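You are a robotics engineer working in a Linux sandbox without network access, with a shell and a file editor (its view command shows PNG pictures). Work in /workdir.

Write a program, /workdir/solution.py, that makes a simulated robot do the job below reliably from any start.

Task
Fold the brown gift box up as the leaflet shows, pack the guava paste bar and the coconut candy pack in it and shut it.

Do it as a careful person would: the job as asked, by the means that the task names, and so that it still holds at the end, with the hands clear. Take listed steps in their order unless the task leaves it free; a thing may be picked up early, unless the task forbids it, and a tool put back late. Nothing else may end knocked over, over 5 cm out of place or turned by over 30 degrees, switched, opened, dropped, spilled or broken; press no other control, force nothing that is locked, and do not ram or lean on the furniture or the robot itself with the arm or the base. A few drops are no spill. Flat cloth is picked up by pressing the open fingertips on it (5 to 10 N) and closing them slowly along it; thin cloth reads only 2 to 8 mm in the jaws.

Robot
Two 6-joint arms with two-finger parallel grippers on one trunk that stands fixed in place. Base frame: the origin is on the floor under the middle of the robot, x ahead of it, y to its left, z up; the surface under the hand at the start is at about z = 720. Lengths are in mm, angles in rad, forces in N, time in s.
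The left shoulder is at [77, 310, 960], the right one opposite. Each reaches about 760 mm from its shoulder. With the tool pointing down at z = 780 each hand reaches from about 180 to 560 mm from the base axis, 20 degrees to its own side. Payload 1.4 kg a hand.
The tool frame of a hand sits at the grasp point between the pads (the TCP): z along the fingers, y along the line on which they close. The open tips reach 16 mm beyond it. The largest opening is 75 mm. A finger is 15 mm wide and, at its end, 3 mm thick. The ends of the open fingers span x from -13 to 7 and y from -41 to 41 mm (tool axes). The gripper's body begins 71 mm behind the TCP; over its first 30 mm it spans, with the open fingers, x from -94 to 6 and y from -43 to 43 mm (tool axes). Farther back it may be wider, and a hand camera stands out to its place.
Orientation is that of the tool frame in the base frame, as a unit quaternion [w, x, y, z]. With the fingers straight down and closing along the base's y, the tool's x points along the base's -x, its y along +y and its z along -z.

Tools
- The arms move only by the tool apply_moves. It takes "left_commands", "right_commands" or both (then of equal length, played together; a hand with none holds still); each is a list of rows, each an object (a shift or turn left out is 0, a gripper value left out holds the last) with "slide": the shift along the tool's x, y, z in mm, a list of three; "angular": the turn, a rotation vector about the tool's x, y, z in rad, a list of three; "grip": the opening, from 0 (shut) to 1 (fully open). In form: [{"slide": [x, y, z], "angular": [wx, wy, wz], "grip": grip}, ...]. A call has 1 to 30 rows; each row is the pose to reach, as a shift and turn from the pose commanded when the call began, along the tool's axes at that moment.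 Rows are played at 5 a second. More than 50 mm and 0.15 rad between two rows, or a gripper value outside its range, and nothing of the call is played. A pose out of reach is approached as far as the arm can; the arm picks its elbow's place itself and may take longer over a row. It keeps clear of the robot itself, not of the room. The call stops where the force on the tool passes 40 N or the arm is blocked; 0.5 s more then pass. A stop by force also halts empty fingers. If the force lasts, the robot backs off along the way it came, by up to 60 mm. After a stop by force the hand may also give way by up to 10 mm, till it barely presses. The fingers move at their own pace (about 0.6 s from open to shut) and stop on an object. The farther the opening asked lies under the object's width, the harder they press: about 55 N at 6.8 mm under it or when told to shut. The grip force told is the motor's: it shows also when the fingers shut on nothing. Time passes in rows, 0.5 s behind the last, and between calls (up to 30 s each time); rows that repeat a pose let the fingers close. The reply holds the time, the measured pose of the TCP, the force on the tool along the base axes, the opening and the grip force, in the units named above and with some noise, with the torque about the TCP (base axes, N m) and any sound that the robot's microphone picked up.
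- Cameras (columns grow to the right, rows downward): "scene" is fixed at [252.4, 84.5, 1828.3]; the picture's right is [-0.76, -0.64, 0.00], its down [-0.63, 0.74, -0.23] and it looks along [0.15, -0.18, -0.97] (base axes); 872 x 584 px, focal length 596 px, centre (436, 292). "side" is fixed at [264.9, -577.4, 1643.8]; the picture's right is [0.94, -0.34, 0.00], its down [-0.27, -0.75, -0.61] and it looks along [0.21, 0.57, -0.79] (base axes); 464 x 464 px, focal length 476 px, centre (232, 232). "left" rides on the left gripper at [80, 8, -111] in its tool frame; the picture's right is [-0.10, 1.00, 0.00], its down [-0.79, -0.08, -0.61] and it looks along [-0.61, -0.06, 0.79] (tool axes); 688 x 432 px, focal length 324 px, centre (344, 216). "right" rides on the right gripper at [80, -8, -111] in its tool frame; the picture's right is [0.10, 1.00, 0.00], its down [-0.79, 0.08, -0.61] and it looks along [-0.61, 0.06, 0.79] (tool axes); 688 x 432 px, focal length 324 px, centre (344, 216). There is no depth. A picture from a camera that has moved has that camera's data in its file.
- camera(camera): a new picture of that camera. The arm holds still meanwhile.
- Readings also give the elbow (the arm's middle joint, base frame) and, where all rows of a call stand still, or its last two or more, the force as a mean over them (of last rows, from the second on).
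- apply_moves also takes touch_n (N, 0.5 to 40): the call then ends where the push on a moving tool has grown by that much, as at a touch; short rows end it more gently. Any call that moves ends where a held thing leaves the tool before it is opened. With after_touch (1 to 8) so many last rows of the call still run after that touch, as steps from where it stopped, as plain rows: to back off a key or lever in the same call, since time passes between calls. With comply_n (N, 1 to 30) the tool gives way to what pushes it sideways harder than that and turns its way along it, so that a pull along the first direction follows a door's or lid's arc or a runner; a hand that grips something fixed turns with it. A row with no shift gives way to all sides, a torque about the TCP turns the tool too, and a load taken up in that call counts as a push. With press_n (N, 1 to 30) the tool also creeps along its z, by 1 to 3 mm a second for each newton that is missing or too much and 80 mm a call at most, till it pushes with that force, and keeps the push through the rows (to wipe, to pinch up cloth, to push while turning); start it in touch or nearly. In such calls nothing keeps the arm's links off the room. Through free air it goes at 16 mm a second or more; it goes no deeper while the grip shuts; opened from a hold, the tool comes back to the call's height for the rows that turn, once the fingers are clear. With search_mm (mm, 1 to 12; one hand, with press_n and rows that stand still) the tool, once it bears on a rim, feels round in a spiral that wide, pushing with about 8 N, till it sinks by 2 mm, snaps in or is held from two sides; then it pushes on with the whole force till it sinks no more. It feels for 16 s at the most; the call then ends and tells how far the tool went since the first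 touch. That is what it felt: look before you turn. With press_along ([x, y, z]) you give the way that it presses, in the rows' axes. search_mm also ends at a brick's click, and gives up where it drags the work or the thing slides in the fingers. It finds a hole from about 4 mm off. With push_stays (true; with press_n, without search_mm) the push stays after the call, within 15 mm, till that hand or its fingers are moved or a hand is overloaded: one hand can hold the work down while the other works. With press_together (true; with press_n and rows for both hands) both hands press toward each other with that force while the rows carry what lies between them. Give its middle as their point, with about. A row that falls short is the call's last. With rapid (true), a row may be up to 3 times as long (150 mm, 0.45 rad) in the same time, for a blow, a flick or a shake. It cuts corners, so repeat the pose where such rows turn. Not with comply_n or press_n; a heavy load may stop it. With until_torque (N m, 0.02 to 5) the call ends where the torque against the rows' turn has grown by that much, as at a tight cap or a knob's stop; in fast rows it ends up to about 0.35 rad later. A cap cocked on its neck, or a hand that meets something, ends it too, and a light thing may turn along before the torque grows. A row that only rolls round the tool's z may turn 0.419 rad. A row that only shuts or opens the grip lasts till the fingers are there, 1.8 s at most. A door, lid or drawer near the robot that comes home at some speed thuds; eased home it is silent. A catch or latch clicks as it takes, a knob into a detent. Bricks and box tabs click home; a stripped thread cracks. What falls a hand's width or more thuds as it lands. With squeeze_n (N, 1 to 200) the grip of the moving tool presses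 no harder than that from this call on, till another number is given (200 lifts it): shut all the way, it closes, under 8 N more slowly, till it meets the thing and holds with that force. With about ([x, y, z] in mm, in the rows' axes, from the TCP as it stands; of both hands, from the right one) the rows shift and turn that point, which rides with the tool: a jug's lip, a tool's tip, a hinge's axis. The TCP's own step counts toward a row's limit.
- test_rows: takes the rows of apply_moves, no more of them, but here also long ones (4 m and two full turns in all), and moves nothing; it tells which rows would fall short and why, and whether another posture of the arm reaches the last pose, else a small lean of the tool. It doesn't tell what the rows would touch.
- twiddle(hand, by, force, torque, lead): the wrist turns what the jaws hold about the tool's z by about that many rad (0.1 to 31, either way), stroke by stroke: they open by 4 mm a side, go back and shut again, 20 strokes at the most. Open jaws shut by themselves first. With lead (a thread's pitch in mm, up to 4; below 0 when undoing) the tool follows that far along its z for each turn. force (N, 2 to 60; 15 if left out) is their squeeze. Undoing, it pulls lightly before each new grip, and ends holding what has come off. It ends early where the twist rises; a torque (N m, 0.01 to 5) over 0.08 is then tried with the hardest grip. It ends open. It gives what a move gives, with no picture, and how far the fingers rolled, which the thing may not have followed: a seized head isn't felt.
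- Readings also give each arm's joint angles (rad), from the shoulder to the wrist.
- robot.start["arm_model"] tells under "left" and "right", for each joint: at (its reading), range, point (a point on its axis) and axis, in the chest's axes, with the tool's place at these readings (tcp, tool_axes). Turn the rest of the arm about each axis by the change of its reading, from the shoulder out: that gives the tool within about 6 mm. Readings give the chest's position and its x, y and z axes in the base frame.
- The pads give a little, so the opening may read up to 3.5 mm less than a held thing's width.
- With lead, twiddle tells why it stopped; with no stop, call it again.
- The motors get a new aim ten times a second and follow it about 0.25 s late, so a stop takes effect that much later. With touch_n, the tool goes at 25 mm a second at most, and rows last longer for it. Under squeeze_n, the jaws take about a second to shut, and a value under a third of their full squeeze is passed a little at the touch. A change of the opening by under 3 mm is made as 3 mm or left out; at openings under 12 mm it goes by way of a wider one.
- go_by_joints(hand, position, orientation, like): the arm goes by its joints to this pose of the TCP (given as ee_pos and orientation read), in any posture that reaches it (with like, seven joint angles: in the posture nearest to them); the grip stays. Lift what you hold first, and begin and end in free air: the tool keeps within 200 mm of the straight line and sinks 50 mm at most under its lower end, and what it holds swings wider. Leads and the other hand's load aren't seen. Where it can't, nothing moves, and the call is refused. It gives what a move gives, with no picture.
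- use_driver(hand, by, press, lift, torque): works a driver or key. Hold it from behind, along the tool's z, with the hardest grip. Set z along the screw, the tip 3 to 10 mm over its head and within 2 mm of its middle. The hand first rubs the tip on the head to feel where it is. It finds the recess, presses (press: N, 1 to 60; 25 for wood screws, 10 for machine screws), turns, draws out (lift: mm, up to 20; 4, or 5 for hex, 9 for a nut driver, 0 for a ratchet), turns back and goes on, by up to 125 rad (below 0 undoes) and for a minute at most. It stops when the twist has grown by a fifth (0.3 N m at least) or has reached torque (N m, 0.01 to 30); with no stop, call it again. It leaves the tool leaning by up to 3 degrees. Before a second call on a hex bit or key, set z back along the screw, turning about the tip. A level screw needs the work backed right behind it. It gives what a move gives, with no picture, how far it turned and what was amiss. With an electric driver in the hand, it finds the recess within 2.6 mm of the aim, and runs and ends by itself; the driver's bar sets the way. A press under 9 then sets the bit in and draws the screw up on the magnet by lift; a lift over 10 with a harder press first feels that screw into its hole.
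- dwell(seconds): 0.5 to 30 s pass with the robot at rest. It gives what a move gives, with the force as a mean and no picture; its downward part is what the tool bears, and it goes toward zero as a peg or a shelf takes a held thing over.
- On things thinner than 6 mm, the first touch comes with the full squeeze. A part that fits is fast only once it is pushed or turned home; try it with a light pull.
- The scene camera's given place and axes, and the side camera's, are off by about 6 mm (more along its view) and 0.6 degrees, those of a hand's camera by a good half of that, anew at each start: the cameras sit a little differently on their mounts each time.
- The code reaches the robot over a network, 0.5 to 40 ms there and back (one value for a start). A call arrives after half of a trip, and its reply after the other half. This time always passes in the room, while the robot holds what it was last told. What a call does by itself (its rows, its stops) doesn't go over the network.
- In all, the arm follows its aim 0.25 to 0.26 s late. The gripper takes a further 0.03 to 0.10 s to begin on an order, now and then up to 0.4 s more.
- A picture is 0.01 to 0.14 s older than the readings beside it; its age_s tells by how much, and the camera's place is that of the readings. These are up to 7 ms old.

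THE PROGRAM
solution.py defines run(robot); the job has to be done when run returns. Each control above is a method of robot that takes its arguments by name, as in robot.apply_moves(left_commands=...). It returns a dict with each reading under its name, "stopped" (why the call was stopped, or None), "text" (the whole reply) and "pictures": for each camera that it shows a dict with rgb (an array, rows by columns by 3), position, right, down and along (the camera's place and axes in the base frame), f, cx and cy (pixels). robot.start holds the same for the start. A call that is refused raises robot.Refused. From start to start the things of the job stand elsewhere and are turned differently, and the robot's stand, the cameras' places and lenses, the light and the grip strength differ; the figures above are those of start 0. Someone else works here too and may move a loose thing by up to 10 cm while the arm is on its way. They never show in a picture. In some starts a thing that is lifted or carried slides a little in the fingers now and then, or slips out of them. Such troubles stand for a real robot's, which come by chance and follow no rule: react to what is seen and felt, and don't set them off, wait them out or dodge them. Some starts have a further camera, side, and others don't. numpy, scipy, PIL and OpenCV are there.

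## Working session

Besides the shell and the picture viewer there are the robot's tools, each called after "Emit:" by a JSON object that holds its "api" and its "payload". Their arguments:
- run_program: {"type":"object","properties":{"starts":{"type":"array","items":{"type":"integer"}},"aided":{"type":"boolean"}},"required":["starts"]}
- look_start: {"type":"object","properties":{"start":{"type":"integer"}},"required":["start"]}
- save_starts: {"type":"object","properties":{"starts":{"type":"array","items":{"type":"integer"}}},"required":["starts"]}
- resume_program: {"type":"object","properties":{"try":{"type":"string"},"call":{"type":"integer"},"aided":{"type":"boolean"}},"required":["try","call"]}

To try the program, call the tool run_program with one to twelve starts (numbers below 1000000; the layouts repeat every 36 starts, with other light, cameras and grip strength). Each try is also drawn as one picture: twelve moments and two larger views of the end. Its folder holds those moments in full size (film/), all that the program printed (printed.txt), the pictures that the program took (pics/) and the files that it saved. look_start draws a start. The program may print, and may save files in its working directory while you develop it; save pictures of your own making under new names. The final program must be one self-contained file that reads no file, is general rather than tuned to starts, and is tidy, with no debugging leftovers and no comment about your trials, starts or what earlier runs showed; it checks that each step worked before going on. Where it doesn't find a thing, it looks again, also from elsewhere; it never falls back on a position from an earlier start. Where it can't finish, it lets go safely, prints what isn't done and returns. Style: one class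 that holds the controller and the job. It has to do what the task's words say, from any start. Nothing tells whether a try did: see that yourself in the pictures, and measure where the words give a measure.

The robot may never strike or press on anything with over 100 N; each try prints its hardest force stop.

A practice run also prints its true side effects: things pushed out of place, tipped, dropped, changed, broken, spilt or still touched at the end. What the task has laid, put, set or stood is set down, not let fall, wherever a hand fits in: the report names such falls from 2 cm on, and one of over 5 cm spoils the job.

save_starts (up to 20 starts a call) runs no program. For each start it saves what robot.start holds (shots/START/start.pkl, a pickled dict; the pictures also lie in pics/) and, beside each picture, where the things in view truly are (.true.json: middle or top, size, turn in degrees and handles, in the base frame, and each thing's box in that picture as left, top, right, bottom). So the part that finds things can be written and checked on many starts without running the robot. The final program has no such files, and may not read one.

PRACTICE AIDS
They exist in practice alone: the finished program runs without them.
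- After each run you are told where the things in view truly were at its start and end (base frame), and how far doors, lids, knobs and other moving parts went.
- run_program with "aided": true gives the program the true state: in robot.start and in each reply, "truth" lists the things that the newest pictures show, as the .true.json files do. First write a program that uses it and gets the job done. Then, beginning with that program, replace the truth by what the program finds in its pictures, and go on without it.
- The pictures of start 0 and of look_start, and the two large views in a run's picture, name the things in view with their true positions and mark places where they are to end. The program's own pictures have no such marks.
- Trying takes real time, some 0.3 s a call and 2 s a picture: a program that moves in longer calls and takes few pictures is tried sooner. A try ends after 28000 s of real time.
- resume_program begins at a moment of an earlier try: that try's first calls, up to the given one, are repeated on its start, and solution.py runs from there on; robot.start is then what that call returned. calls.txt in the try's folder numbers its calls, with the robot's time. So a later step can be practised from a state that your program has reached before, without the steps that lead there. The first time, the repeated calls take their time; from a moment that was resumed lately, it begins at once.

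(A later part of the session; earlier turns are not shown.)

```bash
cd /workdir; ls; wc -l *.py; cat lib.py
```

```text
__pycache__
box.py
cal.py
cal2.py
cal3.py
cal4.py
geo.py
kin.py
lib.py
pics
reach.py
runs
shots
show.py
solution.py
start0
summ.py
t.py
tips.py
util.py
v
   76 box.py
    9 cal.py
   30 cal2.py
   33 cal3.py
   36 cal4.py
   57 geo.py
   29 kin.py
  155 lib.py
   16 reach.py
   11 show.py
   32 solution.py
    9 summ.py
    5 t.py
   44 tips.py
   26 util.py
  568 total
import numpy as np, pickle, time
from scipy.spatial.transform import Rotation as Rot
from kin import *
np.set_printoptions(precision=1,suppress=True,linewidth=170)
def unit(v): v=np.asarray(v,float); return v/np.linalg.norm(v)
def T(R,p):
    M=np.eye(4); M[:3,:3]=R; M[:3,3]=p; return M
def rv(R): return Rot.from_matrix(R).as_rotvec()
def ex(w): return Rot.from_rotvec(w).as_matrix()
def ori(z,y):
    z=unit(z); y=np.asarray(y,float); y=unit(y-z*(y@z)); return np.c_[np.cross(y,z),y,z]
def lean(az,tilt,roll=0):
    """fingers lean by tilt (deg) from straight down toward azimuth az; roll 0: closing line level, camera on the low/back side"""
    a,t=np.radians([az,tilt]); z=[np.sin(t)*np.cos(a),np.sin(t)*np.sin(a),-np.cos(t)]
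    return ori(z,[-np.sin(a),np.cos(a),0])@rot((0,0,1),np.radians(roll))
def tipT(R,p): return T(R,np.asarray(p,float)-R@[0,0,16])
def tip(M): return M[:3,3]+16*M[:3,2]
def lerp(A,B,t): return T(ex(t*rv(B[:3,:3]@A[:3,:3].T))@A[:3,:3],A[:3,3]+t*(B[:3,3]-A[:3,3]))
LIM=np.array([[-2.5,-1.45,.42,-1.5,.1,-2.0],[2.9,2.0,2.95,1.5,3.04,2.0]])

CAL={15:{'left':[-1.62,0.4,0.64,0.91,-1.72,3.95],'right':[-1.28,-0.1,0.24,2.28,-0.08,1.41]}}
TIPD={'left':(1.94,3.83,2.63),'right':(-2.66,-1.26,4.49)}
def mount(h):
    s=1 if h=='left' else -1
    z=unit([-.607,-.06*s,.792]); x=unit([-.099*s,.995,0]); x=unit(x-z*(x@z)); return T(np.c_[x,np.cross(z,x),z],np.array((80,8*s,-111))-TIPD[h])
def at(M,p): return np.asarray(p,float)@M[:3,:3].T+M[:3,3]
def ptT(R,p,c=(0,0,15)): return T(R,np.asarray(p,float)-R@np.asarray(c,float))
class Bot:
    def __init__(s,robot,start=15):
        import util
        S=util.start(start)
        s.r=robot; s.kin={h:Kin(S['arm_model'][h]) for h in('left','right')}
        c=pickle.load(open('/workdir/v/cal15.pkl','rb')); s.kin0={h:Kin(S['arm_model'][h]) for h in c}
        s.dq={h:np.radians(c[h][0]) for h in c}
        for h,k in s.kin.items(): W=c[h][1]; k.pt=at(W,k.pt); k.ax=k.ax@W[:3,:3].T; k.tcp=at(W,k.tcp); k.R=W[:3,:3]@k.R
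        s.pose={}; s.q={}; s.raw={}; s.log=open('log.txt','w'); s.truth={}; s.data=[]; s.n=0
        s.take(robot.start if 'left_ee_pos' in robot.start else robot.dwell(seconds=.5)); s.cmd={h:s.pose[h].copy() for h in s.pose}; s.rcmd={h:s.raw[h].copy() for h in s.pose}
    def say(s,*a): print(*a,file=s.log,flush=True)
    def fk(s,h,q): return T(*s.kin[h].chain(q)[:2])
    def true(s,h,M):
        q=s.kin0[h].ik(M[:3,:3],M[:3,3],s.q[h]-s.dq[h])[0]; return s.fk(h,q+s.dq[h]+s.sag(h,q))
    def sag(s,h,q):
        R,p,P,A=s.kin0[h].chain(q); m=np.array([0,1.47,.98,.47,.4,.7])*9.81e-3
        com=np.array([P[0],*((P[1:5]+P[2:6])/2),p-R@[44,0,95]])
        return np.radians([0,.05,.19,.6,.5,0])*[A[i]@np.cross(m[i:]@(com[i:]-P[i]),[0,0,-1]) for i in range(6)]
    def take(s,r):
        if 'left_ee_pos' in r:
            s.last=r
            for h in('left','right'):
                s.raw[h]=T(Rq(r[h+'_orientation']),r[h+'_ee_pos']); s.q[h]=np.array(r[h+'_joint angles'])[J]+s.dq[h]
                s.pose[h]=s.true(h,s.raw[h])
        for t in r.get('truth',[]): s.truth[t['name'].replace('brown gift box','box').replace('box ','')]=t
        return r
    def ik(s,h,M,q=None):
        q,ok=s.kin[h].ik(M[:3,:3],M[:3,3],s.q[h] if q is None else q)
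        return q,ok and (q-s.dq[h]>LIM[0]).all() and (q-s.dq[h]<LIM[1]).all()
    def play(s,paths,grip={},**kw):
        n=max(len(p) for p in paths.values())
        for i in range(0,n,30):
            a={}; raws={}
            for h,p in paths.items():
                p=(list(p)+[p[-1]]*(n-len(p)))[i:i+30]; C=s.rcmd[h]; rows=[]; q=s.q[h]; raws[h]=[C]
                for k,M in enumerate(p):
                    q=s.ik(h,M,q)[0]; N=T(*s.kin0[h].chain(q-s.dq[h]-s.sag(h,q-s.dq[h]))[:2]); raws[h].append(N)
                    D=np.linalg.inv(C)@N; row={'slide':D[:3,3].tolist(),'angular':rv(D[:3,:3]).tolist()}
                    if h in grip: row['grip']=grip[h] if np.isscalar(grip[h]) else grip[h][min(i+k,len(grip[h])-1)]
                    rows.append(row)
                a[h+'_commands']=rows; s.cmd[h]=p[-1]; s.rcmd[h]=N
            r=s.take(s.r.apply_moves(**a,**kw)); s.n+=1
            extra=[l for l in r['text'].split('\n') if not l.startswith(('left_','right_','time','chest','left joints','right joints','stops so'))]
            if extra: s.say('   !!',extra)
            if r['stopped'] or 'out of reach' in r['text']:
                for h in paths: s.cmd[h]=s.pose[h].copy(); s.rcmd[h]=s.raw[h].copy()
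                break
        return r
    def line(s,A,B,v=20,w=.1):
        n=int(np.ceil(max(np.linalg.norm(B[:3,3]-A[:3,3])/v,np.linalg.norm(rv(B[:3,:3]@A[:3,:3].T))/w,1e-6)))
        return [lerp(A,B,(i+1)/n) for i in range(n)]
    def via(s,h,Ms,v=20):
        A=s.cmd[h]; out=[]; q=s.q[h]
        for B in Ms:
            out+=s.line(A,B,v); A=B
        for M in out:
            q,ok=s.ik(h,M,q)
            if not ok: s.say('   IK?',h,M[:3,3],q.round(2).tolist()); break
        return out
    def move(s,h,*Ms,v=20,grip=None,hold=0,**kw):
        p=s.via(h,Ms,v); p+=[p[-1]]*hold
        return s.play({h:p},{} if grip is None else {h:grip},**kw)
    def shift(s,h,d,**kw):
        M=s.cmd[h].copy(); M[:3,3]+=d; return s.move(h,M,**kw)
    def setbox(s,x,y,yaw): s.yaw=yaw; s.B=T(rot((0,0,1),np.radians(yaw)),(x,y,720))
    def P(s,p,az,tilt,roll=0,c=(0,0,15)): return s.B@ptT(lean(az,tilt,roll),p,c)
    def state(s,h,tag='',c=(0,0,15)):
        Bi=np.linalg.inv(s.B); C,M=Bi@s.cmd[h],Bi@s.pose[h]
        s.say(f'{tag} #{s.n} {h} pt',at(M,c),'err',at(M,c)-at(C,c),'rot',np.degrees(rv(M[:3,:3]@C[:3,:3].T)),'F',Bi[:3,:3]@s.last[h+'_ft_force'],'w',s.last[h+'_width'])
    def shot(s,c,tag=''):
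        r=s.take(s.r.camera(camera=c)); s.n+=1
        s.data.append(dict(n=s.n,tag=tag,cam=c,pic=r['pictures'][c],pose=dict(s.pose),raw=dict(s.raw),q=dict(s.q),cmd=dict(s.cmd),last={k:v for k,v in s.last.items() if k not in('pictures','truth')},truth=dict(s.truth)))
        return r
    def angles(s,tag=''):
        from box import TR
        b=s.truth['box']
        s.say(f'{tag} #{s.n} box',b['centre'],b['yaw'],b['tilt'],{TR[n]:t['now'] for n,t in s.truth.items() if abs(t.get('now',0))>.5})
    def save(s): pickle.dump(s.data,open('data.pkl','wb'))
    def keys(s,h,ks,v=20,**kw):
        A=s.cmd[h]; w0=s.w.get(h,75); p=[]; g=[]
        for B,w,*n in ks:
            L=s.line(A,B,v); L=[lerp(A,B,(i+1)/n[0]) for i in range(n[0])] if n and n[0]>len(L) else L
            p+=L; g+=[w/75]*len(L); A=B; w0=w
        s.w[h]=w0; q=s.q[h]
        for M in p:
            q,ok=s.ik(h,M,q)
            if not ok: s.say('   IK?',h,M[:3,3],q.round(2).tolist()); break
        return s.play({h:p},{h:g},**kw)
    w={}
    KP=np.array([80,80,80,10,10,10.])*1000
    def load(s,h,M,F,c=(0,0,15)):
        q=s.ik(h,M)[0]; R,p,P,A=s.kin[h].chain(q)
        return s.fk(h,q+np.cross(A,at(M,c)-P)@np.asarray(F,float)/s.KP)
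    def locate(s):
        from box import TR,PAN
        b=s.truth['box']; a=[(0,0)]; w=[b['centre'][:2]]
        for n,t in s.truth.items():
            if n in TR and PAN[TR[n]][0]=='floor': a.append(PAN[TR[n]][1]); w.append(t['pivot'][:2])
        a=np.array(a,float); w=np.array(w,float); yaw=b['yaw']
        if len(a)>2:
            za=(a-a.mean(0))@[1,1j]; zw=(w-w.mean(0))@[1,1j]; yaw=np.degrees(np.angle((zw*za.conj()).sum()))
        c=w.mean(0)-rot((0,0,1),np.radians(yaw))[:2,:2]@a.mean(0); s.setbox(*c,yaw)
        s.ang={TR[n]:t['now'] for n,t in s.truth.items() if n in TR}
    def look(s,h):
        from box import fitflat
        p=s.shot(h)['pictures'][h]; Cm=s.pose[h]@mount(h); B=s.B@T(np.eye(3),(0,0,1.5)); C,n,r,_=fitflat(p,Cm,B,(20,12,8,5,3,3))
        Bn=Cm@np.linalg.inv(C)@s.B; t=at(s.pose[h],(0,0,15)); s.say('look',h,n,'%.2f'%r,'true-model tip',at(np.linalg.inv(Bn),t)-at(np.linalg.inv(s.B),t),np.degrees(rv(Bn[:3,:3].T@s.B[:3,:3]))); s.B=Bn
    def travel(s,h,q1,grip=None):
        q0=s.ik(h,s.cmd[h])[0]; n=1
        while True:
            p=[s.fk(h,q0+(q1-q0)*i/n) for i in range(n+1)]
            if all(np.linalg.norm(a[:3,3]-b[:3,3])<42 and np.linalg.norm(rv(a[:3,:3].T@b[:3,:3]))<.135 for a,b in zip(p,p[1:])): break
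            n+=1
        return s.play({h:p[1:]+p[-1:]*2},{} if grip is None else {h:grip})
    def H(s,n,th=0,ang=None):
        """frame on the hinge of n: x along hinge, y outward along panel, z = inner face normal"""
        from box import frames,PAN
        a=dict(s.ang if ang is None else ang); a[n]=th; _,piv,out,_=PAN[n]
        return frames(s.B@T(np.eye(3),(0,0,1.5)),a)[n]@T(np.c_[[out[1],-out[0],0],[out[0],out[1],0],[0,0,1]],(*piv,0))
def Rx(d): return rot((1,0,0),np.radians(d))
def Ry(d): return rot((0,1,0),np.radians(d))
def Rz(d): return rot((0,0,1),np.radians(d))
def face(Hn,u,r,beta=0,flip=1,n=0,c=(0,0,15)):
    """jaws across the faces of the panel, fingers toward the hinge, leaning by beta toward +x of the hinge frame"""
    return Hn@ptT(Rz(beta)@ori((0,-1,0),(0,0,flip)),(u,r,n),c)
def pinch(H0,u,d,z,phi,w,beta=0,flip=1):
    """inner fingertip d inside the hinge and z over the mid-plane, jaws line turned up by phi"""
    return H0@ptT(Rx(phi)@Ry(-beta)@ori((0,0,-1),(0,flip,0)),(u,-d,z),(0,-flip*w/2,15))
```

```bash
cd /workdir; cat solution.py; cat box.py; cat kin.py; cat show.py; cat util.py
```

```text
import sys; sys.path.insert(0,'/workdir')
from lib import *
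def run(robot):
    b=Bot(robot); b.setbox(361,-76,-96.3); P=b.P
    b.move('left',P((-200,0,120),0,30),v=40)
    b.shot('scene','cal'); b.locate()
    def Q(z,phi,w=75,F=0,share=0,d=10,g=None): return b.load('right',pinch(b.H('front',0),-30,d,z,phi,w,3+max(phi-15,0)*.4,1),(0,0,-F),(0,-w/2+share*w,15)),g or w
    b.move('right',Q(60,-3)[0],Q(20,-3)[0],grip=1,v=30,hold=2); b.look('right')
    b.keys('right',[Q(10,-2.5),(*Q(1,-2.5),4)],v=5); b.keys('right',[(*Q(1,-2.5,F=16,share=.25),5)])
    b.keys('right',[Q(1,-2.5,w,16,.25,d=min(10,w-60)) for w in(72,69,66,63,60,57,57)])
    b.keys('right',[(*Q(1+3*np.sin(np.radians(p)),p,58,21,0,d=-3,g=57),2) for p in(0,8,15,21,27,35,42,50,56)]); b.angles('peak')
    b.keys('right',[(b.cmd['right'],75,3)])
    b.move('right',Q(2,56,d=3)[0],Q(6,50,d=9)[0],Q(6,0,d=9)[0],v=15); b.angles('free')
    def G(th,phi,a=21,F=0,sq=0):
        m=np.radians(90-th+phi); w=min(a*np.tan(m)+3/np.cos(m),72); H=b.H('front',0); t=np.radians(th)
        M=H@ptT(Rx(phi)@Ry(-3-max(phi-15,0)*.4)@ori((0,0,-1),(0,1,0)),(-30,62.5*np.cos(t)+1.5*np.sin(t),62.5*np.sin(t)-1.5*np.cos(t)),(0,w/2,15-a))
        return b.load('right',M,(0,0,-F)),(0 if sq else w)
    def st(t): b.state('right',t); b.angles(); b.say('   g',b.last['right_grasp_force'])
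    b.locate(); cur=23
    for top,wait in((90,0),(90,20),(110,0),(130,0),(148,0)):
        b.keys('right',[(*G(t,0,F=6*min(1,(t-cur)/20)),2) for t in np.r_[np.arange(cur,85,8.)]]); st('mid')
        b.keys('right',[(*G(90,0,F=6,sq=1),6)],squeeze_n=25)
        if top>90: b.keys('right',[G(t,t-90,F=7,sq=1) for t in np.linspace(90,top,(top-90)//4)]+[(*G(top,top-90,F=7,sq=1),2)])
        st(f'top{top}'); b.shot('left',str(top))
        if wait: b.take(robot.dwell(seconds=wait)); b.angles('waited')
        if top>90: b.keys('right',[G(t,t-90,F=5,sq=1) for t in np.linspace(top,90,(top-90)//5)])
        lo=max(.55*(top-13)-10,25)
        b.keys('right',[(*G(t,0,F=2),2) for t in np.linspace(85,lo,6)],squeeze_n=200); b.keys('right',[(b.cmd['right'],75,3)]); b.angles('  rel')
        b.locate(); cur=min(b.ang['front'],80)
        b.keys('right',[(G(cur,0)[0],75,2)])
    b.take(robot.dwell(seconds=20)); b.angles('later'); b.shot('left')
    b.save()
import numpy as np, cv2
from lib import T, rot, ex, rv
def _panels():
    P={'floor':(None,None,None,[(-88,-51.5),(88,-51.5),(88,51.5),(-88,51.5)]),
       'front':('floor',(0,-51.5),(0,-1),[(-85,-51.5),(-85,-114),(85,-114),(85,-51.5)]),
       'back':('floor',(0,51.5),(0,1),[(85,51.5),(85,114.5),(-85,114.5),(-85,51.5)]),
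       'lid':('back',(0,114.5),(0,1),[(76.5,114.5),(76.5,213.5),(-76.5,213.5),(-76.5,114.5)]),
       'tuck':('lid',(0,213.5),(0,1),[(72.5,213.5),(72.5,252),(69,263),(62,269.5),(54,271.5),(-54,271.5),(-62,269.5),(-69,263),(-72.5,252),(-72.5,213.5)])}
    side={'outer':('floor',88,[(88,-52.7),(151,-52.7),(151,52.7),(88,52.7)]),
          'top':('outer',151,[(151,-48.5),(158,-48.5),(158,48.5),(151,48.5)]),
          'inner':('top',158,[(158,-48.3),(217.5,-45.3),(217.5,45.3),(158,48.3)]),
          'fear':('front',85,[(85,-111.7),(106,-110.7),(131.5,-96),(131.5,-58),(128,-54.5),(85,-54.5)]),
          'bear':('back',85,[(85,54.5),(128,54.5),(131.5,58),(131.5,96),(106,110.7),(85,111.7)]),
          'wing':('lid',76.5,[(76.5,116.7),(90,120.5),(104,129.7),(117.7,143.3),(130,159.5),(130,188),(76.5,206.7)])}
    for n,(par,x,poly) in side.items():
        for s,t in((1,'R'),(-1,'L')):
            P[n+t]=(par+t if par in side else par,(s*x,0),(s,0),[(s*a,b) for a,b in poly][::s])
    return {n:(a,b,c,np.array(d,float)) for n,(a,b,c,d) in P.items()}
PAN=_panels(); NAMES=list(PAN)
TR={'front wall':'front','back wall':'back','lid':'lid','tuck flap':'tuck'}
for w,t in(('left','L'),('right','R')):
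    TR.update({w+' outer wall':'outer'+t,w+' wall top':'top'+t,w+' inner wall':'inner'+t,w+' front ear':'fear'+t,w+' back ear':'bear'+t,w+' lid wing':'wing'+t})
def boxT(x,y,yaw,z=721.5): return T(rot((0,0,1),np.radians(yaw)),(x,y,z))
def frames(B,ang):
    F={}
    for n,(par,piv,out,_) in PAN.items():
        if par is None: F[n]=B; continue
        R=rot((out[1],-out[0],0),np.radians(ang.get(n,0))); p=np.r_[piv,0.]
        F[n]=F[par]@T(R,p-R@p)
    return F
def at(M,p): return np.asarray(p,float)@M[:3,:3].T+M[:3,3]
def camT(p): return T(np.c_[p['right'],p['down'],p['along']],p['position'])
def project(p,C,P):
    d=(P-C[:3,3])@C[:3,:3]; z=np.maximum(d[...,2],5)
    return np.stack([p['cx']-.5+p['f']*d[...,0]/z,p['cy']-.5+p['f']*d[...,1]/z],-1)
def draw(p,C,B,ang,col=(0,255,0),im=None):
    im=p['rgb'].copy() if im is None else im
    for n,M in frames(B,ang).items():
        poly=PAN[n][3]; P=at(M,np.c_[poly,np.full(len(poly),1.5)])
        if ((P-C[:3,3])@C[:3,2]).min()>15: cv2.polylines(im,[np.round(project(p,C,P)*8).astype(np.int32)],True,col,1,cv2.LINE_AA,3)
    return im
def outline(step=4):
    P=[];N=[]
    for n,(_,_,_,poly) in PAN.items():
        for a,b in zip(poly,np.roll(poly,-1,0)):
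            L=np.linalg.norm(b-a); t=(b-a)/L; nr=np.array([t[1],-t[0]]); k=max(1,int(L/step))
            for i in range(k):
                p=a+(i+.5)/k*(b-a); o=p+5*nr
                if any(cv2.pointPolygonTest(q[3].astype(np.float32),tuple(o),True)>-1 for q in PAN.values()): continue
                if abs(p[0])<12 and p[1]<-100 or abs(p[1])<11 and abs(p[0])>200: continue
                P.append(np.r_[p,1.5]);N.append(np.r_[nr,0])
    return np.array(P),np.array(N)
OP,ON=outline()
def sample(im,uv): return cv2.remap(im,uv[...,0].astype(np.float32),uv[...,1].astype(np.float32),cv2.INTER_LINEAR,borderValue=np.nan)
def fitflat(p,C,B,ranges=(40,30,20,12,8,5,3,3)):
    rgb=cv2.GaussianBlur(p['rgb'].astype(np.float32),(0,0),.8)
    g=(rgb[...,0]-rgb[...,2])/(rgb.sum(-1)+30)*3
    P=at(B,OP); N=ON@B[:3,:3].T; C=C.copy()
    for r in ranges:
        uv=project(p,C,P); tn=project(p,C,P+np.cross([0,0,1],N))-uv; tn/=np.linalg.norm(tn,axis=1)[:,None]+1e-9
        nr=np.c_[tn[:,1],-tn[:,0]]; nr*=np.sign(((project(p,C,P+N)-uv)*nr).sum(1))[:,None]
        s=np.arange(-r-3,r+3.1,.5); prof=sample(g,uv[:,None]+s[:,None]*nr[:,None])
        ins=prof[:,:-8]; out=prof[:,8:]; resp=np.nan_to_num(np.where((ins>.25)&(out<-.12),prof[:,2:-6]-prof[:,6:-2],0))
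        k=resp.argmax(1); i=np.arange(len(k)); ok=(resp[i,k]>.2)&((P-C[:3,3])@C[:3,2]>30)
        w=np.maximum(resp-.6*resp[i,k][:,None],0)*(np.abs(np.arange(resp.shape[1])-k[:,None])<5)
        e=(w*s[4:-4]).sum(1)/(w.sum(1)+1e-9)
        Jm=[]
        for j in range(6):
            d=np.zeros(6); d[j]=1; Jm.append(((project(p,C@T(ex(d[3:]/200),d[:3]),P)-uv)*nr).sum(1))
        Jm=np.array(Jm).T[ok]; e=e[ok]; d=np.zeros(6)
        for it in range(8):
            w=1/(1+((e-Jm@d)/(r/6+.2))**2)
            d=np.linalg.solve(Jm.T@(w[:,None]*Jm)+np.eye(6)*(r/10)**2,Jm.T@(w*e))
        C=C@T(ex(d[3:]/200),d[:3])
    res=e-Jm@d
    return C,ok.sum(),np.median(np.abs(res)),np.sqrt(np.diag(np.linalg.inv(Jm.T@Jm+1e-3*np.eye(6))))
import numpy as np
from scipy.spatial.transform import Rotation as Rot
def rot(axis,a):
    x,y,z=axis; K=np.array([[0,-z,y],[z,0,-x],[-y,x,0]])
    return np.eye(3)+np.sin(a)*K+(1-np.cos(a))*K@K
def Rq(q): return Rot.from_quat([q[1],q[2],q[3],q[0]]).as_matrix()
J=[0,1,3,4,5,6]
class Kin:
    def __init__(s,m,chest=(0,0,960)):
        s.at=np.array(m['at'])[J]; s.pt=np.array(m['point'])[J]+chest
        s.ax=np.array(m['axis'])[J]; s.ax/=np.linalg.norm(s.ax,axis=1)[:,None]
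        s.rng=np.array(m['range'])[J]; s.tcp=np.array(m['tcp'])+chest
        s.R=Rot.from_matrix(np.array(m['tool_axes']).T).as_matrix()
    def chain(s,q):
        R=np.eye(3); t=np.zeros(3); P=[];A=[]
        for i in range(6):
            P.append(R@s.pt[i]+t); A.append(R@s.ax[i])
            r=rot(s.ax[i],q[i]-s.at[i]); t=t+R@(s.pt[i]-r@s.pt[i]); R=R@r
        return R@s.R,R@s.tcp+t,np.array(P),np.array(A)
    def ik(s,R,p,q):
        q=np.array(q,float)
        for it in range(40):
            Rc,pc,P,A=s.chain(q)
            e=np.r_[p-pc,200*Rot.from_matrix(R@Rc.T).as_rotvec()]
            if np.abs(e).max()<.05: return q,True
            Jm=np.vstack([np.cross(A,pc-P).T,200*A.T])
            d=np.linalg.solve(Jm.T@Jm+25*np.eye(6),Jm.T@e)
            q+=d*min(1,.4/np.abs(d).max())
        return q,False
import sys; from util import *
d=sorted(glob.glob('/workdir/runs/*'))[-1]
print(d); print(open(d+'/log.txt').read())
try:
    D=pickle.load(open(d+'/data.pkl','rb')); ims=[]
    for x in [x for x in D if x["tag"]!="cal"]:
        im=x['pic']['rgb'].copy()
        if x['cam'] in('left','right'): im=np.ascontiguousarray(im[::-1,::-1])
        cv2.putText(im,f"{x['n']} {x['tag']}",(5,20),0,.7,(255,255,0),2); ims.append(cv2.resize(im,(int(im.shape[1]*330/im.shape[0]),330),interpolation=cv2.INTER_AREA))
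    sheet(ims,3,'a')
except Exception as e: print(e)
import json,glob,pickle,numpy as np,cv2
from PIL import Image
def start(s): return pickle.load(open(f'/workdir/shots/{s}/start.pkl','rb'))
def truth(s):
    things={}
    for f in glob.glob(f'/workdir/shots/{s}/pics/*.true.json'):
        for t in json.load(open(f))['things']: things.setdefault(t['name'],t)
    return things
def proj(p,P):
    d=np.asarray(P,float)-p['position']
    z=d@p['along']
    return np.stack([p['cx']+p['f']*(d@p['right'])/z,p['cy']+p['f']*(d@p['down'])/z],-1)
def rect(p,c,yaw,z,xr,yr,k):
    xs=np.arange(xr[0],xr[1],1/k); ys=np.arange(yr[1],yr[0],-1/k)
    X,Y=np.meshgrid(xs,ys); a=np.radians(yaw)
    P=np.stack([c[0]+X*np.cos(a)-Y*np.sin(a),c[1]+X*np.sin(a)+Y*np.cos(a),0*X+z],-1)
    uv=proj(p,P).astype(np.float32)
    return cv2.remap(p['rgb'],uv[...,0]-.5,uv[...,1]-.5,cv2.INTER_CUBIC)
def sheet(ims,cols,name,w=None):
    ims=[Image.fromarray(np.ascontiguousarray(i)) for i in ims]
    if w: ims=[i.resize((w,int(i.height*w/i.width)),Image.LANCZOS) for i in ims]
    W=max(i.width for i in ims);H=max(i.height for i in ims)
    S=Image.new('RGB',(cols*W,-(-len(ims)//cols)*H))
    for k,i in enumerate(ims): S.paste(i,(k%cols*W,k//cols*H))
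    S.save('/workdir/v/'+name+'.png')
def data(n): return pickle.load(open(glob.glob(f'/workdir/runs/{n:03d}_*/data.pkl')[0],'rb'))
```

View /workdir/start0/pics/000_scene.png

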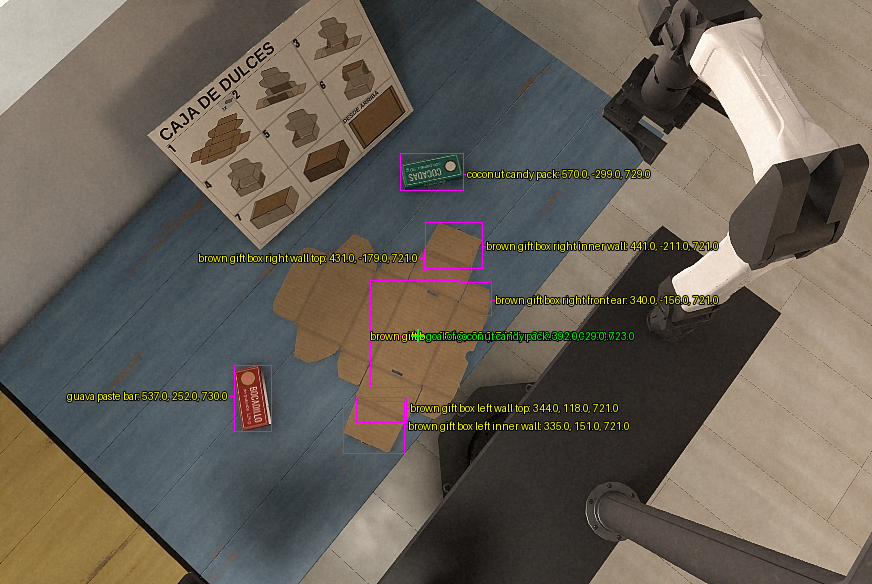

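```bash
cd /workdir; ls v | head -80; ls runs; cat geo.py; cat tips.py; python show.py | tail -40
```

```text
a.png
b.png
blank.npy
blank.png
cal.pkl
cal15.pkl
cal16.pkl
calq.pkl
leaf.png
ov0.png
ov1.png
ov2.png
003_start9
004_start15
005_start15
006_start15
007_start15
008_start15
009_start15
010_start15
011_start15
012_start15
013_start15
014_start15
015_start15
016_start15
017_start15
018_start15
019_start15
020_start15
021_start15
from util import *; from lib import *; from box import *; from reach import solve,K
from scipy.spatial import cKDTree
def seg(a,b,r,n=None):
    a,b=np.array(a,float),np.array(b,float); n=n or int(np.linalg.norm(b-a)/(r*.6))+2
    return np.c_[np.linspace(a,b,n),np.full(n,r)]
def hand_pts(w):
    S=[]
    for s in(1,-1):
        for z in np.arange(16,-57,-4.):
            d=16-z; th=np.interp(d,[0,25,66,72],[3,6,19,19]); x0=np.interp(d,[0,37,50,62,72],[-8,-41,-56,-80,-88])
            for x in np.linspace(x0,5,int((5-x0)/5)+2):
                for y in(0,th): S.append((x,s*(w/2+y),z,0))
    for x in np.linspace(-86,-2,8):
        for y in np.linspace(-35,35,7):
            for z in(-63,-78): S.append((x,y,z,8))
    return np.vstack([S,seg((-44,0,-100),(-44,0,-170),31),seg((-60,0,-166),(-90,0,-166),31),seg((-15,0,-120),(80,0,-120),12),[(83,0,-119,22)]])
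HP={w:hand_pts(w) for w in(0,20,50,75)}
def arm_pts(h,q,w=75):
    R,p,P,A=K[h].chain(q); H=HP[min(HP,key=lambda k:abs(k-w))].copy(); H[:,:3]=H[:,:3]@R.T+p
    j6=p+R@[-84,0,-166]
    return np.vstack([H,seg(P[3],j6,32),seg(P[3]-A[3]*25,P[3]+A[3]*25,33),seg(P[2],P[3],36),seg(P[1],P[2],42)])
def gap(a,b):
    d=np.linalg.norm(a[:,None,:3]-b[None,:,:3],axis=2)-a[:,3,None]-b[None,:,3]; return d.min()
def panel_gap(a,B,ang):
    out={}
    for n,M in frames(B,ang).items():
        p=at(np.linalg.inv(M),a[:,:3]); poly=PAN[n][3]; e=np.roll(poly,-1,0)-poly; nr=np.c_[e[:,1],-e[:,0]]/np.linalg.norm(e,axis=1)[:,None]
        d2=np.maximum((np.einsum('pkj,kj->pk',p[:,None,:2]-poly,nr)).max(1),0)
        out[n]=(np.hypot(d2,p[:,2])-1.5-a[:,3]).min()
    return out
def check(B,ang={},tag='',**hands):
    pts={}; s=tag
    for h,(M,w) in hands.items():
        m,q=solve(h,M)
        if q is None: print(tag,h,'unreachable'); return
        pts[h]=a=arm_pts(h,q,w); wx=K[h].chain(q)[2][3]
        g=panel_gap(a,B,ang)
        s+=f' | {h} lim {m:.2f} j5 {wx.round(0)} low {(a[a[:,3]>0,2]-a[a[:,3]>0,3]).min()-720:.0f} near '+','.join(f'{n}:{v:.0f}' for n,v in g.items() if v<8 and (n in ang or v<-2))
    if len(pts)==2: s+=f' | gap {gap(*pts.values()):.0f}'
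    print(s); return pts
def view(pts,B,ang,eyes=((-500,-300,450),(0,-650,250),(650,0,250))):
    ims=[]
    for e in eyes:
        c=at(B,(0,0,60)); e=at(B,e); z=unit(c-e); x=unit(np.cross(z,[0,0,1])); C=T(np.c_[x,np.cross(z,x),z],e); p=dict(f=700,cx=300,cy=260,rgb=np.full((420,600,3),255,np.uint8))
        items=[]
        for n,M in frames(B,ang).items():
            P=at(M,np.c_[PAN[n][3],np.zeros(len(PAN[n][3]))]); items.append((np.linalg.norm(P.mean(0)-e)+(300 if P[:,2].max()<725 else 0),'p',project(p,C,P),None))
        for h,a in pts.items():
            for s in a:
                d=(s[:3]-e)@z
                if d>100: items.append((d,h,project(p,C,s[:3]),max(1.5,s[3])*700/d))
        im=p['rgb']
        for d,k,uv,r in sorted(items,key=lambda t:-t[0]):
            if k=='p': cv2.fillPoly(im,[uv.astype(np.int32)],(210,170,120)); cv2.polylines(im,[uv.astype(np.int32)],True,(90,60,20))
            else: g=int(np.clip(200-(d-450)*.5,40,230)); cv2.circle(im,tuple(uv.astype(int)),int(r),(g,g//2,g//2) if k=='left' else (g//2,g//2,g),-1)
        ims.append(im)
    return ims
from util import *; from lib import *; from box import *
from scipy.optimize import minimize
def nominal(h):
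    s=1 if h=='left' else -1
    z=unit([-.607,-.06*s,.792]); x=unit([-.099*s,.995,0]); x=unit(x-z*(x@z)); return T(np.c_[x,np.cross(z,x),z],(80,8*s,-111))
def sil(sh,w=75):
    xf,zt,t0,b,xb,sl=sh; L=22; segs=[]
    for s in(1,-1):
        V=np.array([[xf,t0+b*L,zt-L],[xf,t0,zt],[xf,0,zt],[xb,0,zt],[xb-sl*12,0,zt-12]])*[1,s,1]+[0,s*w/2,0]
        for a,c,n in zip(V,V[1:],(14,3,8,8)):
            t=np.linspace(.12,.88,n)[:,None] if n>3 else np.array([[.3],[.5],[.7]]*2); segs.append(np.c_[a+t*(c-a),np.tile(unit(c-a)*s,(len(t),1))])
    S=np.vstack(segs); return S[:,:3],S[:,3:]
def score(p,G,C,sh,d):
    P,Tn=sil(sh); P=P[None]+np.atleast_2d(d)[:,None]
    uv=project(p,C,P); t=project(p,C,P+Tn)-uv; t/=np.linalg.norm(t,axis=-1,keepdims=True)
    g=sample(G[0],uv)*t[...,1,None]-sample(G[1],uv)*t[...,0,None]
    return np.sqrt(np.linalg.norm(g,axis=-1)+1e-3).mean(-1)
def grads(p,sg=1.):
    im=cv2.GaussianBlur(np.log(p['rgb'].astype(np.float32)+20),(0,0),sg); return np.gradient(im,axis=1),np.gradient(im,axis=0)
def fit(p,C,sh):
    r=np.arange(-9,9.1,.75); D=np.stack(np.meshgrid(r,r,np.arange(-9,9.1,1.5)),-1).reshape(-1,3)@C[:3,:3].T
    d=D[score(p,grads(p,1.3),C,sh,D).argmax()]; G=grads(p,.8)
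    o=minimize(lambda d:-score(p,G,C,sh,d)[0],d,method='Nelder-Mead',options=dict(initial_simplex=d+np.r_[[[0,0,0]],np.eye(3)*.6],xatol=.02)); return o.x,-o.fun,G
if __name__=='__main__':
    np.set_printoptions(precision=2)
    pics=[]
    for s in range(36):
        S=start(s)
        for h in('left','right'): pics.append((S['pictures'][h],nominal(h),np.linalg.inv(T(Rq(S[h+'_orientation']),S[h+'_ee_pos']))@camT(S['pictures'][h])))
    for k in(0,1):
        M=np.array([x[2] for x in pics[k::2]]); print(M.mean(0).round(4).tolist(),M[:,:3,3].std(0))
    sh=np.array([5,16,2.,.14,-8,.9])
    for it in range(3):
        F=[fit(p,C,sh) for p,C,_ in pics]; d=np.array([f[0] for f in F]); q=np.array([f[1] for f in F])
        print(sh,'mean',d.mean(0),np.median(d,0),'sd',d.std(0),q.mean(),q.min())
        m=d.mean(0); sh[[0,4]]+=m[0]; sh[1]+=m[2]; d[:,[0,2]]-=m[[0,2]]
        o=minimize(lambda x:-sum(score(p,f[2],C,x,dd)[0] for (p,C,_),f,dd in zip(pics,F,d)),sh,method='Powell',options=dict(xtol=.01,ftol=1e-4)); sh=o.x
    ims=[]
    for (p,C,_),dd in list(zip(pics,d))[:12]:
        k=3; im=cv2.resize(p['rgb'],None,fx=k,fy=k,interpolation=cv2.INTER_CUBIC); uv=project(p,C,sil(sh)[0]+dd)
        for u in uv: cv2.circle(im,tuple(np.round((u+.5)*k-.5).astype(int)),0,(0,255,0),-1)
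        for i in(16,52):
            u=((uv[i]+.5)*k).astype(int); ims.append(im[u[1]-30:u[1]+130,u[0]-95:u[0]+95][::-1,::-1])
    sheet(ims,8,'b'); print(sh, d[30:32])
 #12 box [368.0, -75.0, 721.0] -97.0 0 {'front': 87.5}
   g 58.2
  rel #15 box [382.0, -78.0, 724.0] -93.0 2 {'front': 20.1, 'back': -0.6}
mid #17 right pt [ 32.5 -67.6  30.8] err [ 0.9 -4.3 -2.4] rot [-1.2  0.2 -0.2] F [ 0.5 -1.1  1. ] w 4.8
 #17 box [385.0, -75.0, 725.0] -87.0 3 {'outerL': 0.8, 'outerR': 0.8, 'front': 31.1}
   g 0.2
top90 #18 right pt [ 31.9 -61.3  30.2] err [ 0.3 -3.3 -3.2] rot [-0.9  0.3  0.1] F [ 1.3 -1.7 -0.2] w 0.0
 #18 box [385.0, -75.0, 725.0] -87.0 3 {'outerL': 0.8, 'outerR': 0.8, 'front': 31.1}
   g 25.4
waited #19 box [385.0, -75.0, 725.0] -87.0 3 {'outerL': 0.8, 'outerR': 0.8, 'front': 31.1}
  rel #21 box [362.0, -80.0, 734.0] -92.0 13 {'outerL': 0.7, 'outerR': 0.8, 'front': 20.0, 'back': -0.6}
mid #23 right pt [ 32.5 -65.2  32.9] err [ 1.  -2.2 -1.2] rot [-0.6  0.  -0.4] F [ 1.  -1.6 -0.3] w 5.2
 #23 box [352.0, -82.0, 722.0] -89.0 0 {'front': 18.6}
   g 0.0
top110 #25 right pt [ 27.3 -33.8  23.6] err [ 0.6 -2.2 -2.7] rot [-0.8  0.1  0. ] F [ 0.1 -0.4  0.2] w 0.0
 #25 box [352.0, -82.0, 722.0] -89.0 0 {'front': 18.6}
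   g 19.3
  rel #29 box [340.0, -83.0, 722.0] -91.0 0 {'front': 16.6}
mid #31 right pt [ 32.4 -68.6  32.7] err [ 1.1 -3.1 -1.8] rot [-1.  -0.2 -0.2] F [ 0.  -1.6  1. ] w 6.5
 #31 box [328.0, -86.0, 722.0] -88.0 0 {'front': 15.7}
   g 0.0
top130 #33 right pt [ 24.6 -12.7   7.8] err [ 0.3 -3.4 -2.3] rot [-0.8  0.3  0.3] F [ 1.  -1.9  0.8] w 0.0
 #33 box [328.0, -86.0, 722.0] -88.0 0 {'front': 15.7}
   g 4.1
  rel #37 box [328.0, -86.0, 722.0] -88.0 0 {'front': 15.7}
   !! ['stopped in row 14 (right hand): the held thing left the tool; the commanded pose is now the measured one']
mid #39 right pt [ 28.7 -72.9  37. ] err [0. 0. 0.] rot [0. 0. 0.] F [-0.5 -0.4  1.1] w 13.0
 #39 box [337.0, -86.0, 722.0] -88.0 0 {'front': 53.2}
   g 8.2
   IK? right [ 339.9 -114.1  717.5] [0.42, 1.37, 1.01, 1.55, 0.93, -1.36]
   !! ['stopped in row 15 (right hand): the force on the tool passed its limit at 41 N (the readings are from after the stop); the commanded pose is now the measured one']
top148 #41 right pt [ 9.5  6.1 34.9] err [0. 0. 0.] rot [0. 0. 0.] F [ 1.5 -7.5  4.4] w 2.8
 #41 box [347.0, -69.0, 723.0] -90.0 1 {'fearL': -5.0, 'outerL': 0.6, 'bearL': 0.6, 'fearR': -5.0, 'front': 137.4, 'back': 1.3}
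   g 23.8
   IK? right [ 338.5 -109.8  739.4] [0.42, 1.31, 1.05, 1.57, 0.91, -1.3]
   !! ['right hand out of reach, approached as far as the arm can: row 3 (row 3: joint 4 at its end (1 is at the shoulder); short by 6.0 mm and 0.035 rad)']
  rel #45 box [289.0, -91.0, 722.0] -82.0 0 {'fearL': -1.1, 'bearL': 0.6, 'fearR': -1.1, 'front': 76.0, 'wingL': 0.6}
   !! ["right hand out of reach, approached as far as the arm can: row 1 (row 1: the arm would meet the robot's body; short by 13.0 mm and 0.052 rad)"]
later #46 box [289.0, -91.0, 722.0] -82.0 0 {'fearL': -1.1, 'bearL': 0.6, 'fearR': -1.1, 'front': 76.0, 'wingL': 0.6}
```

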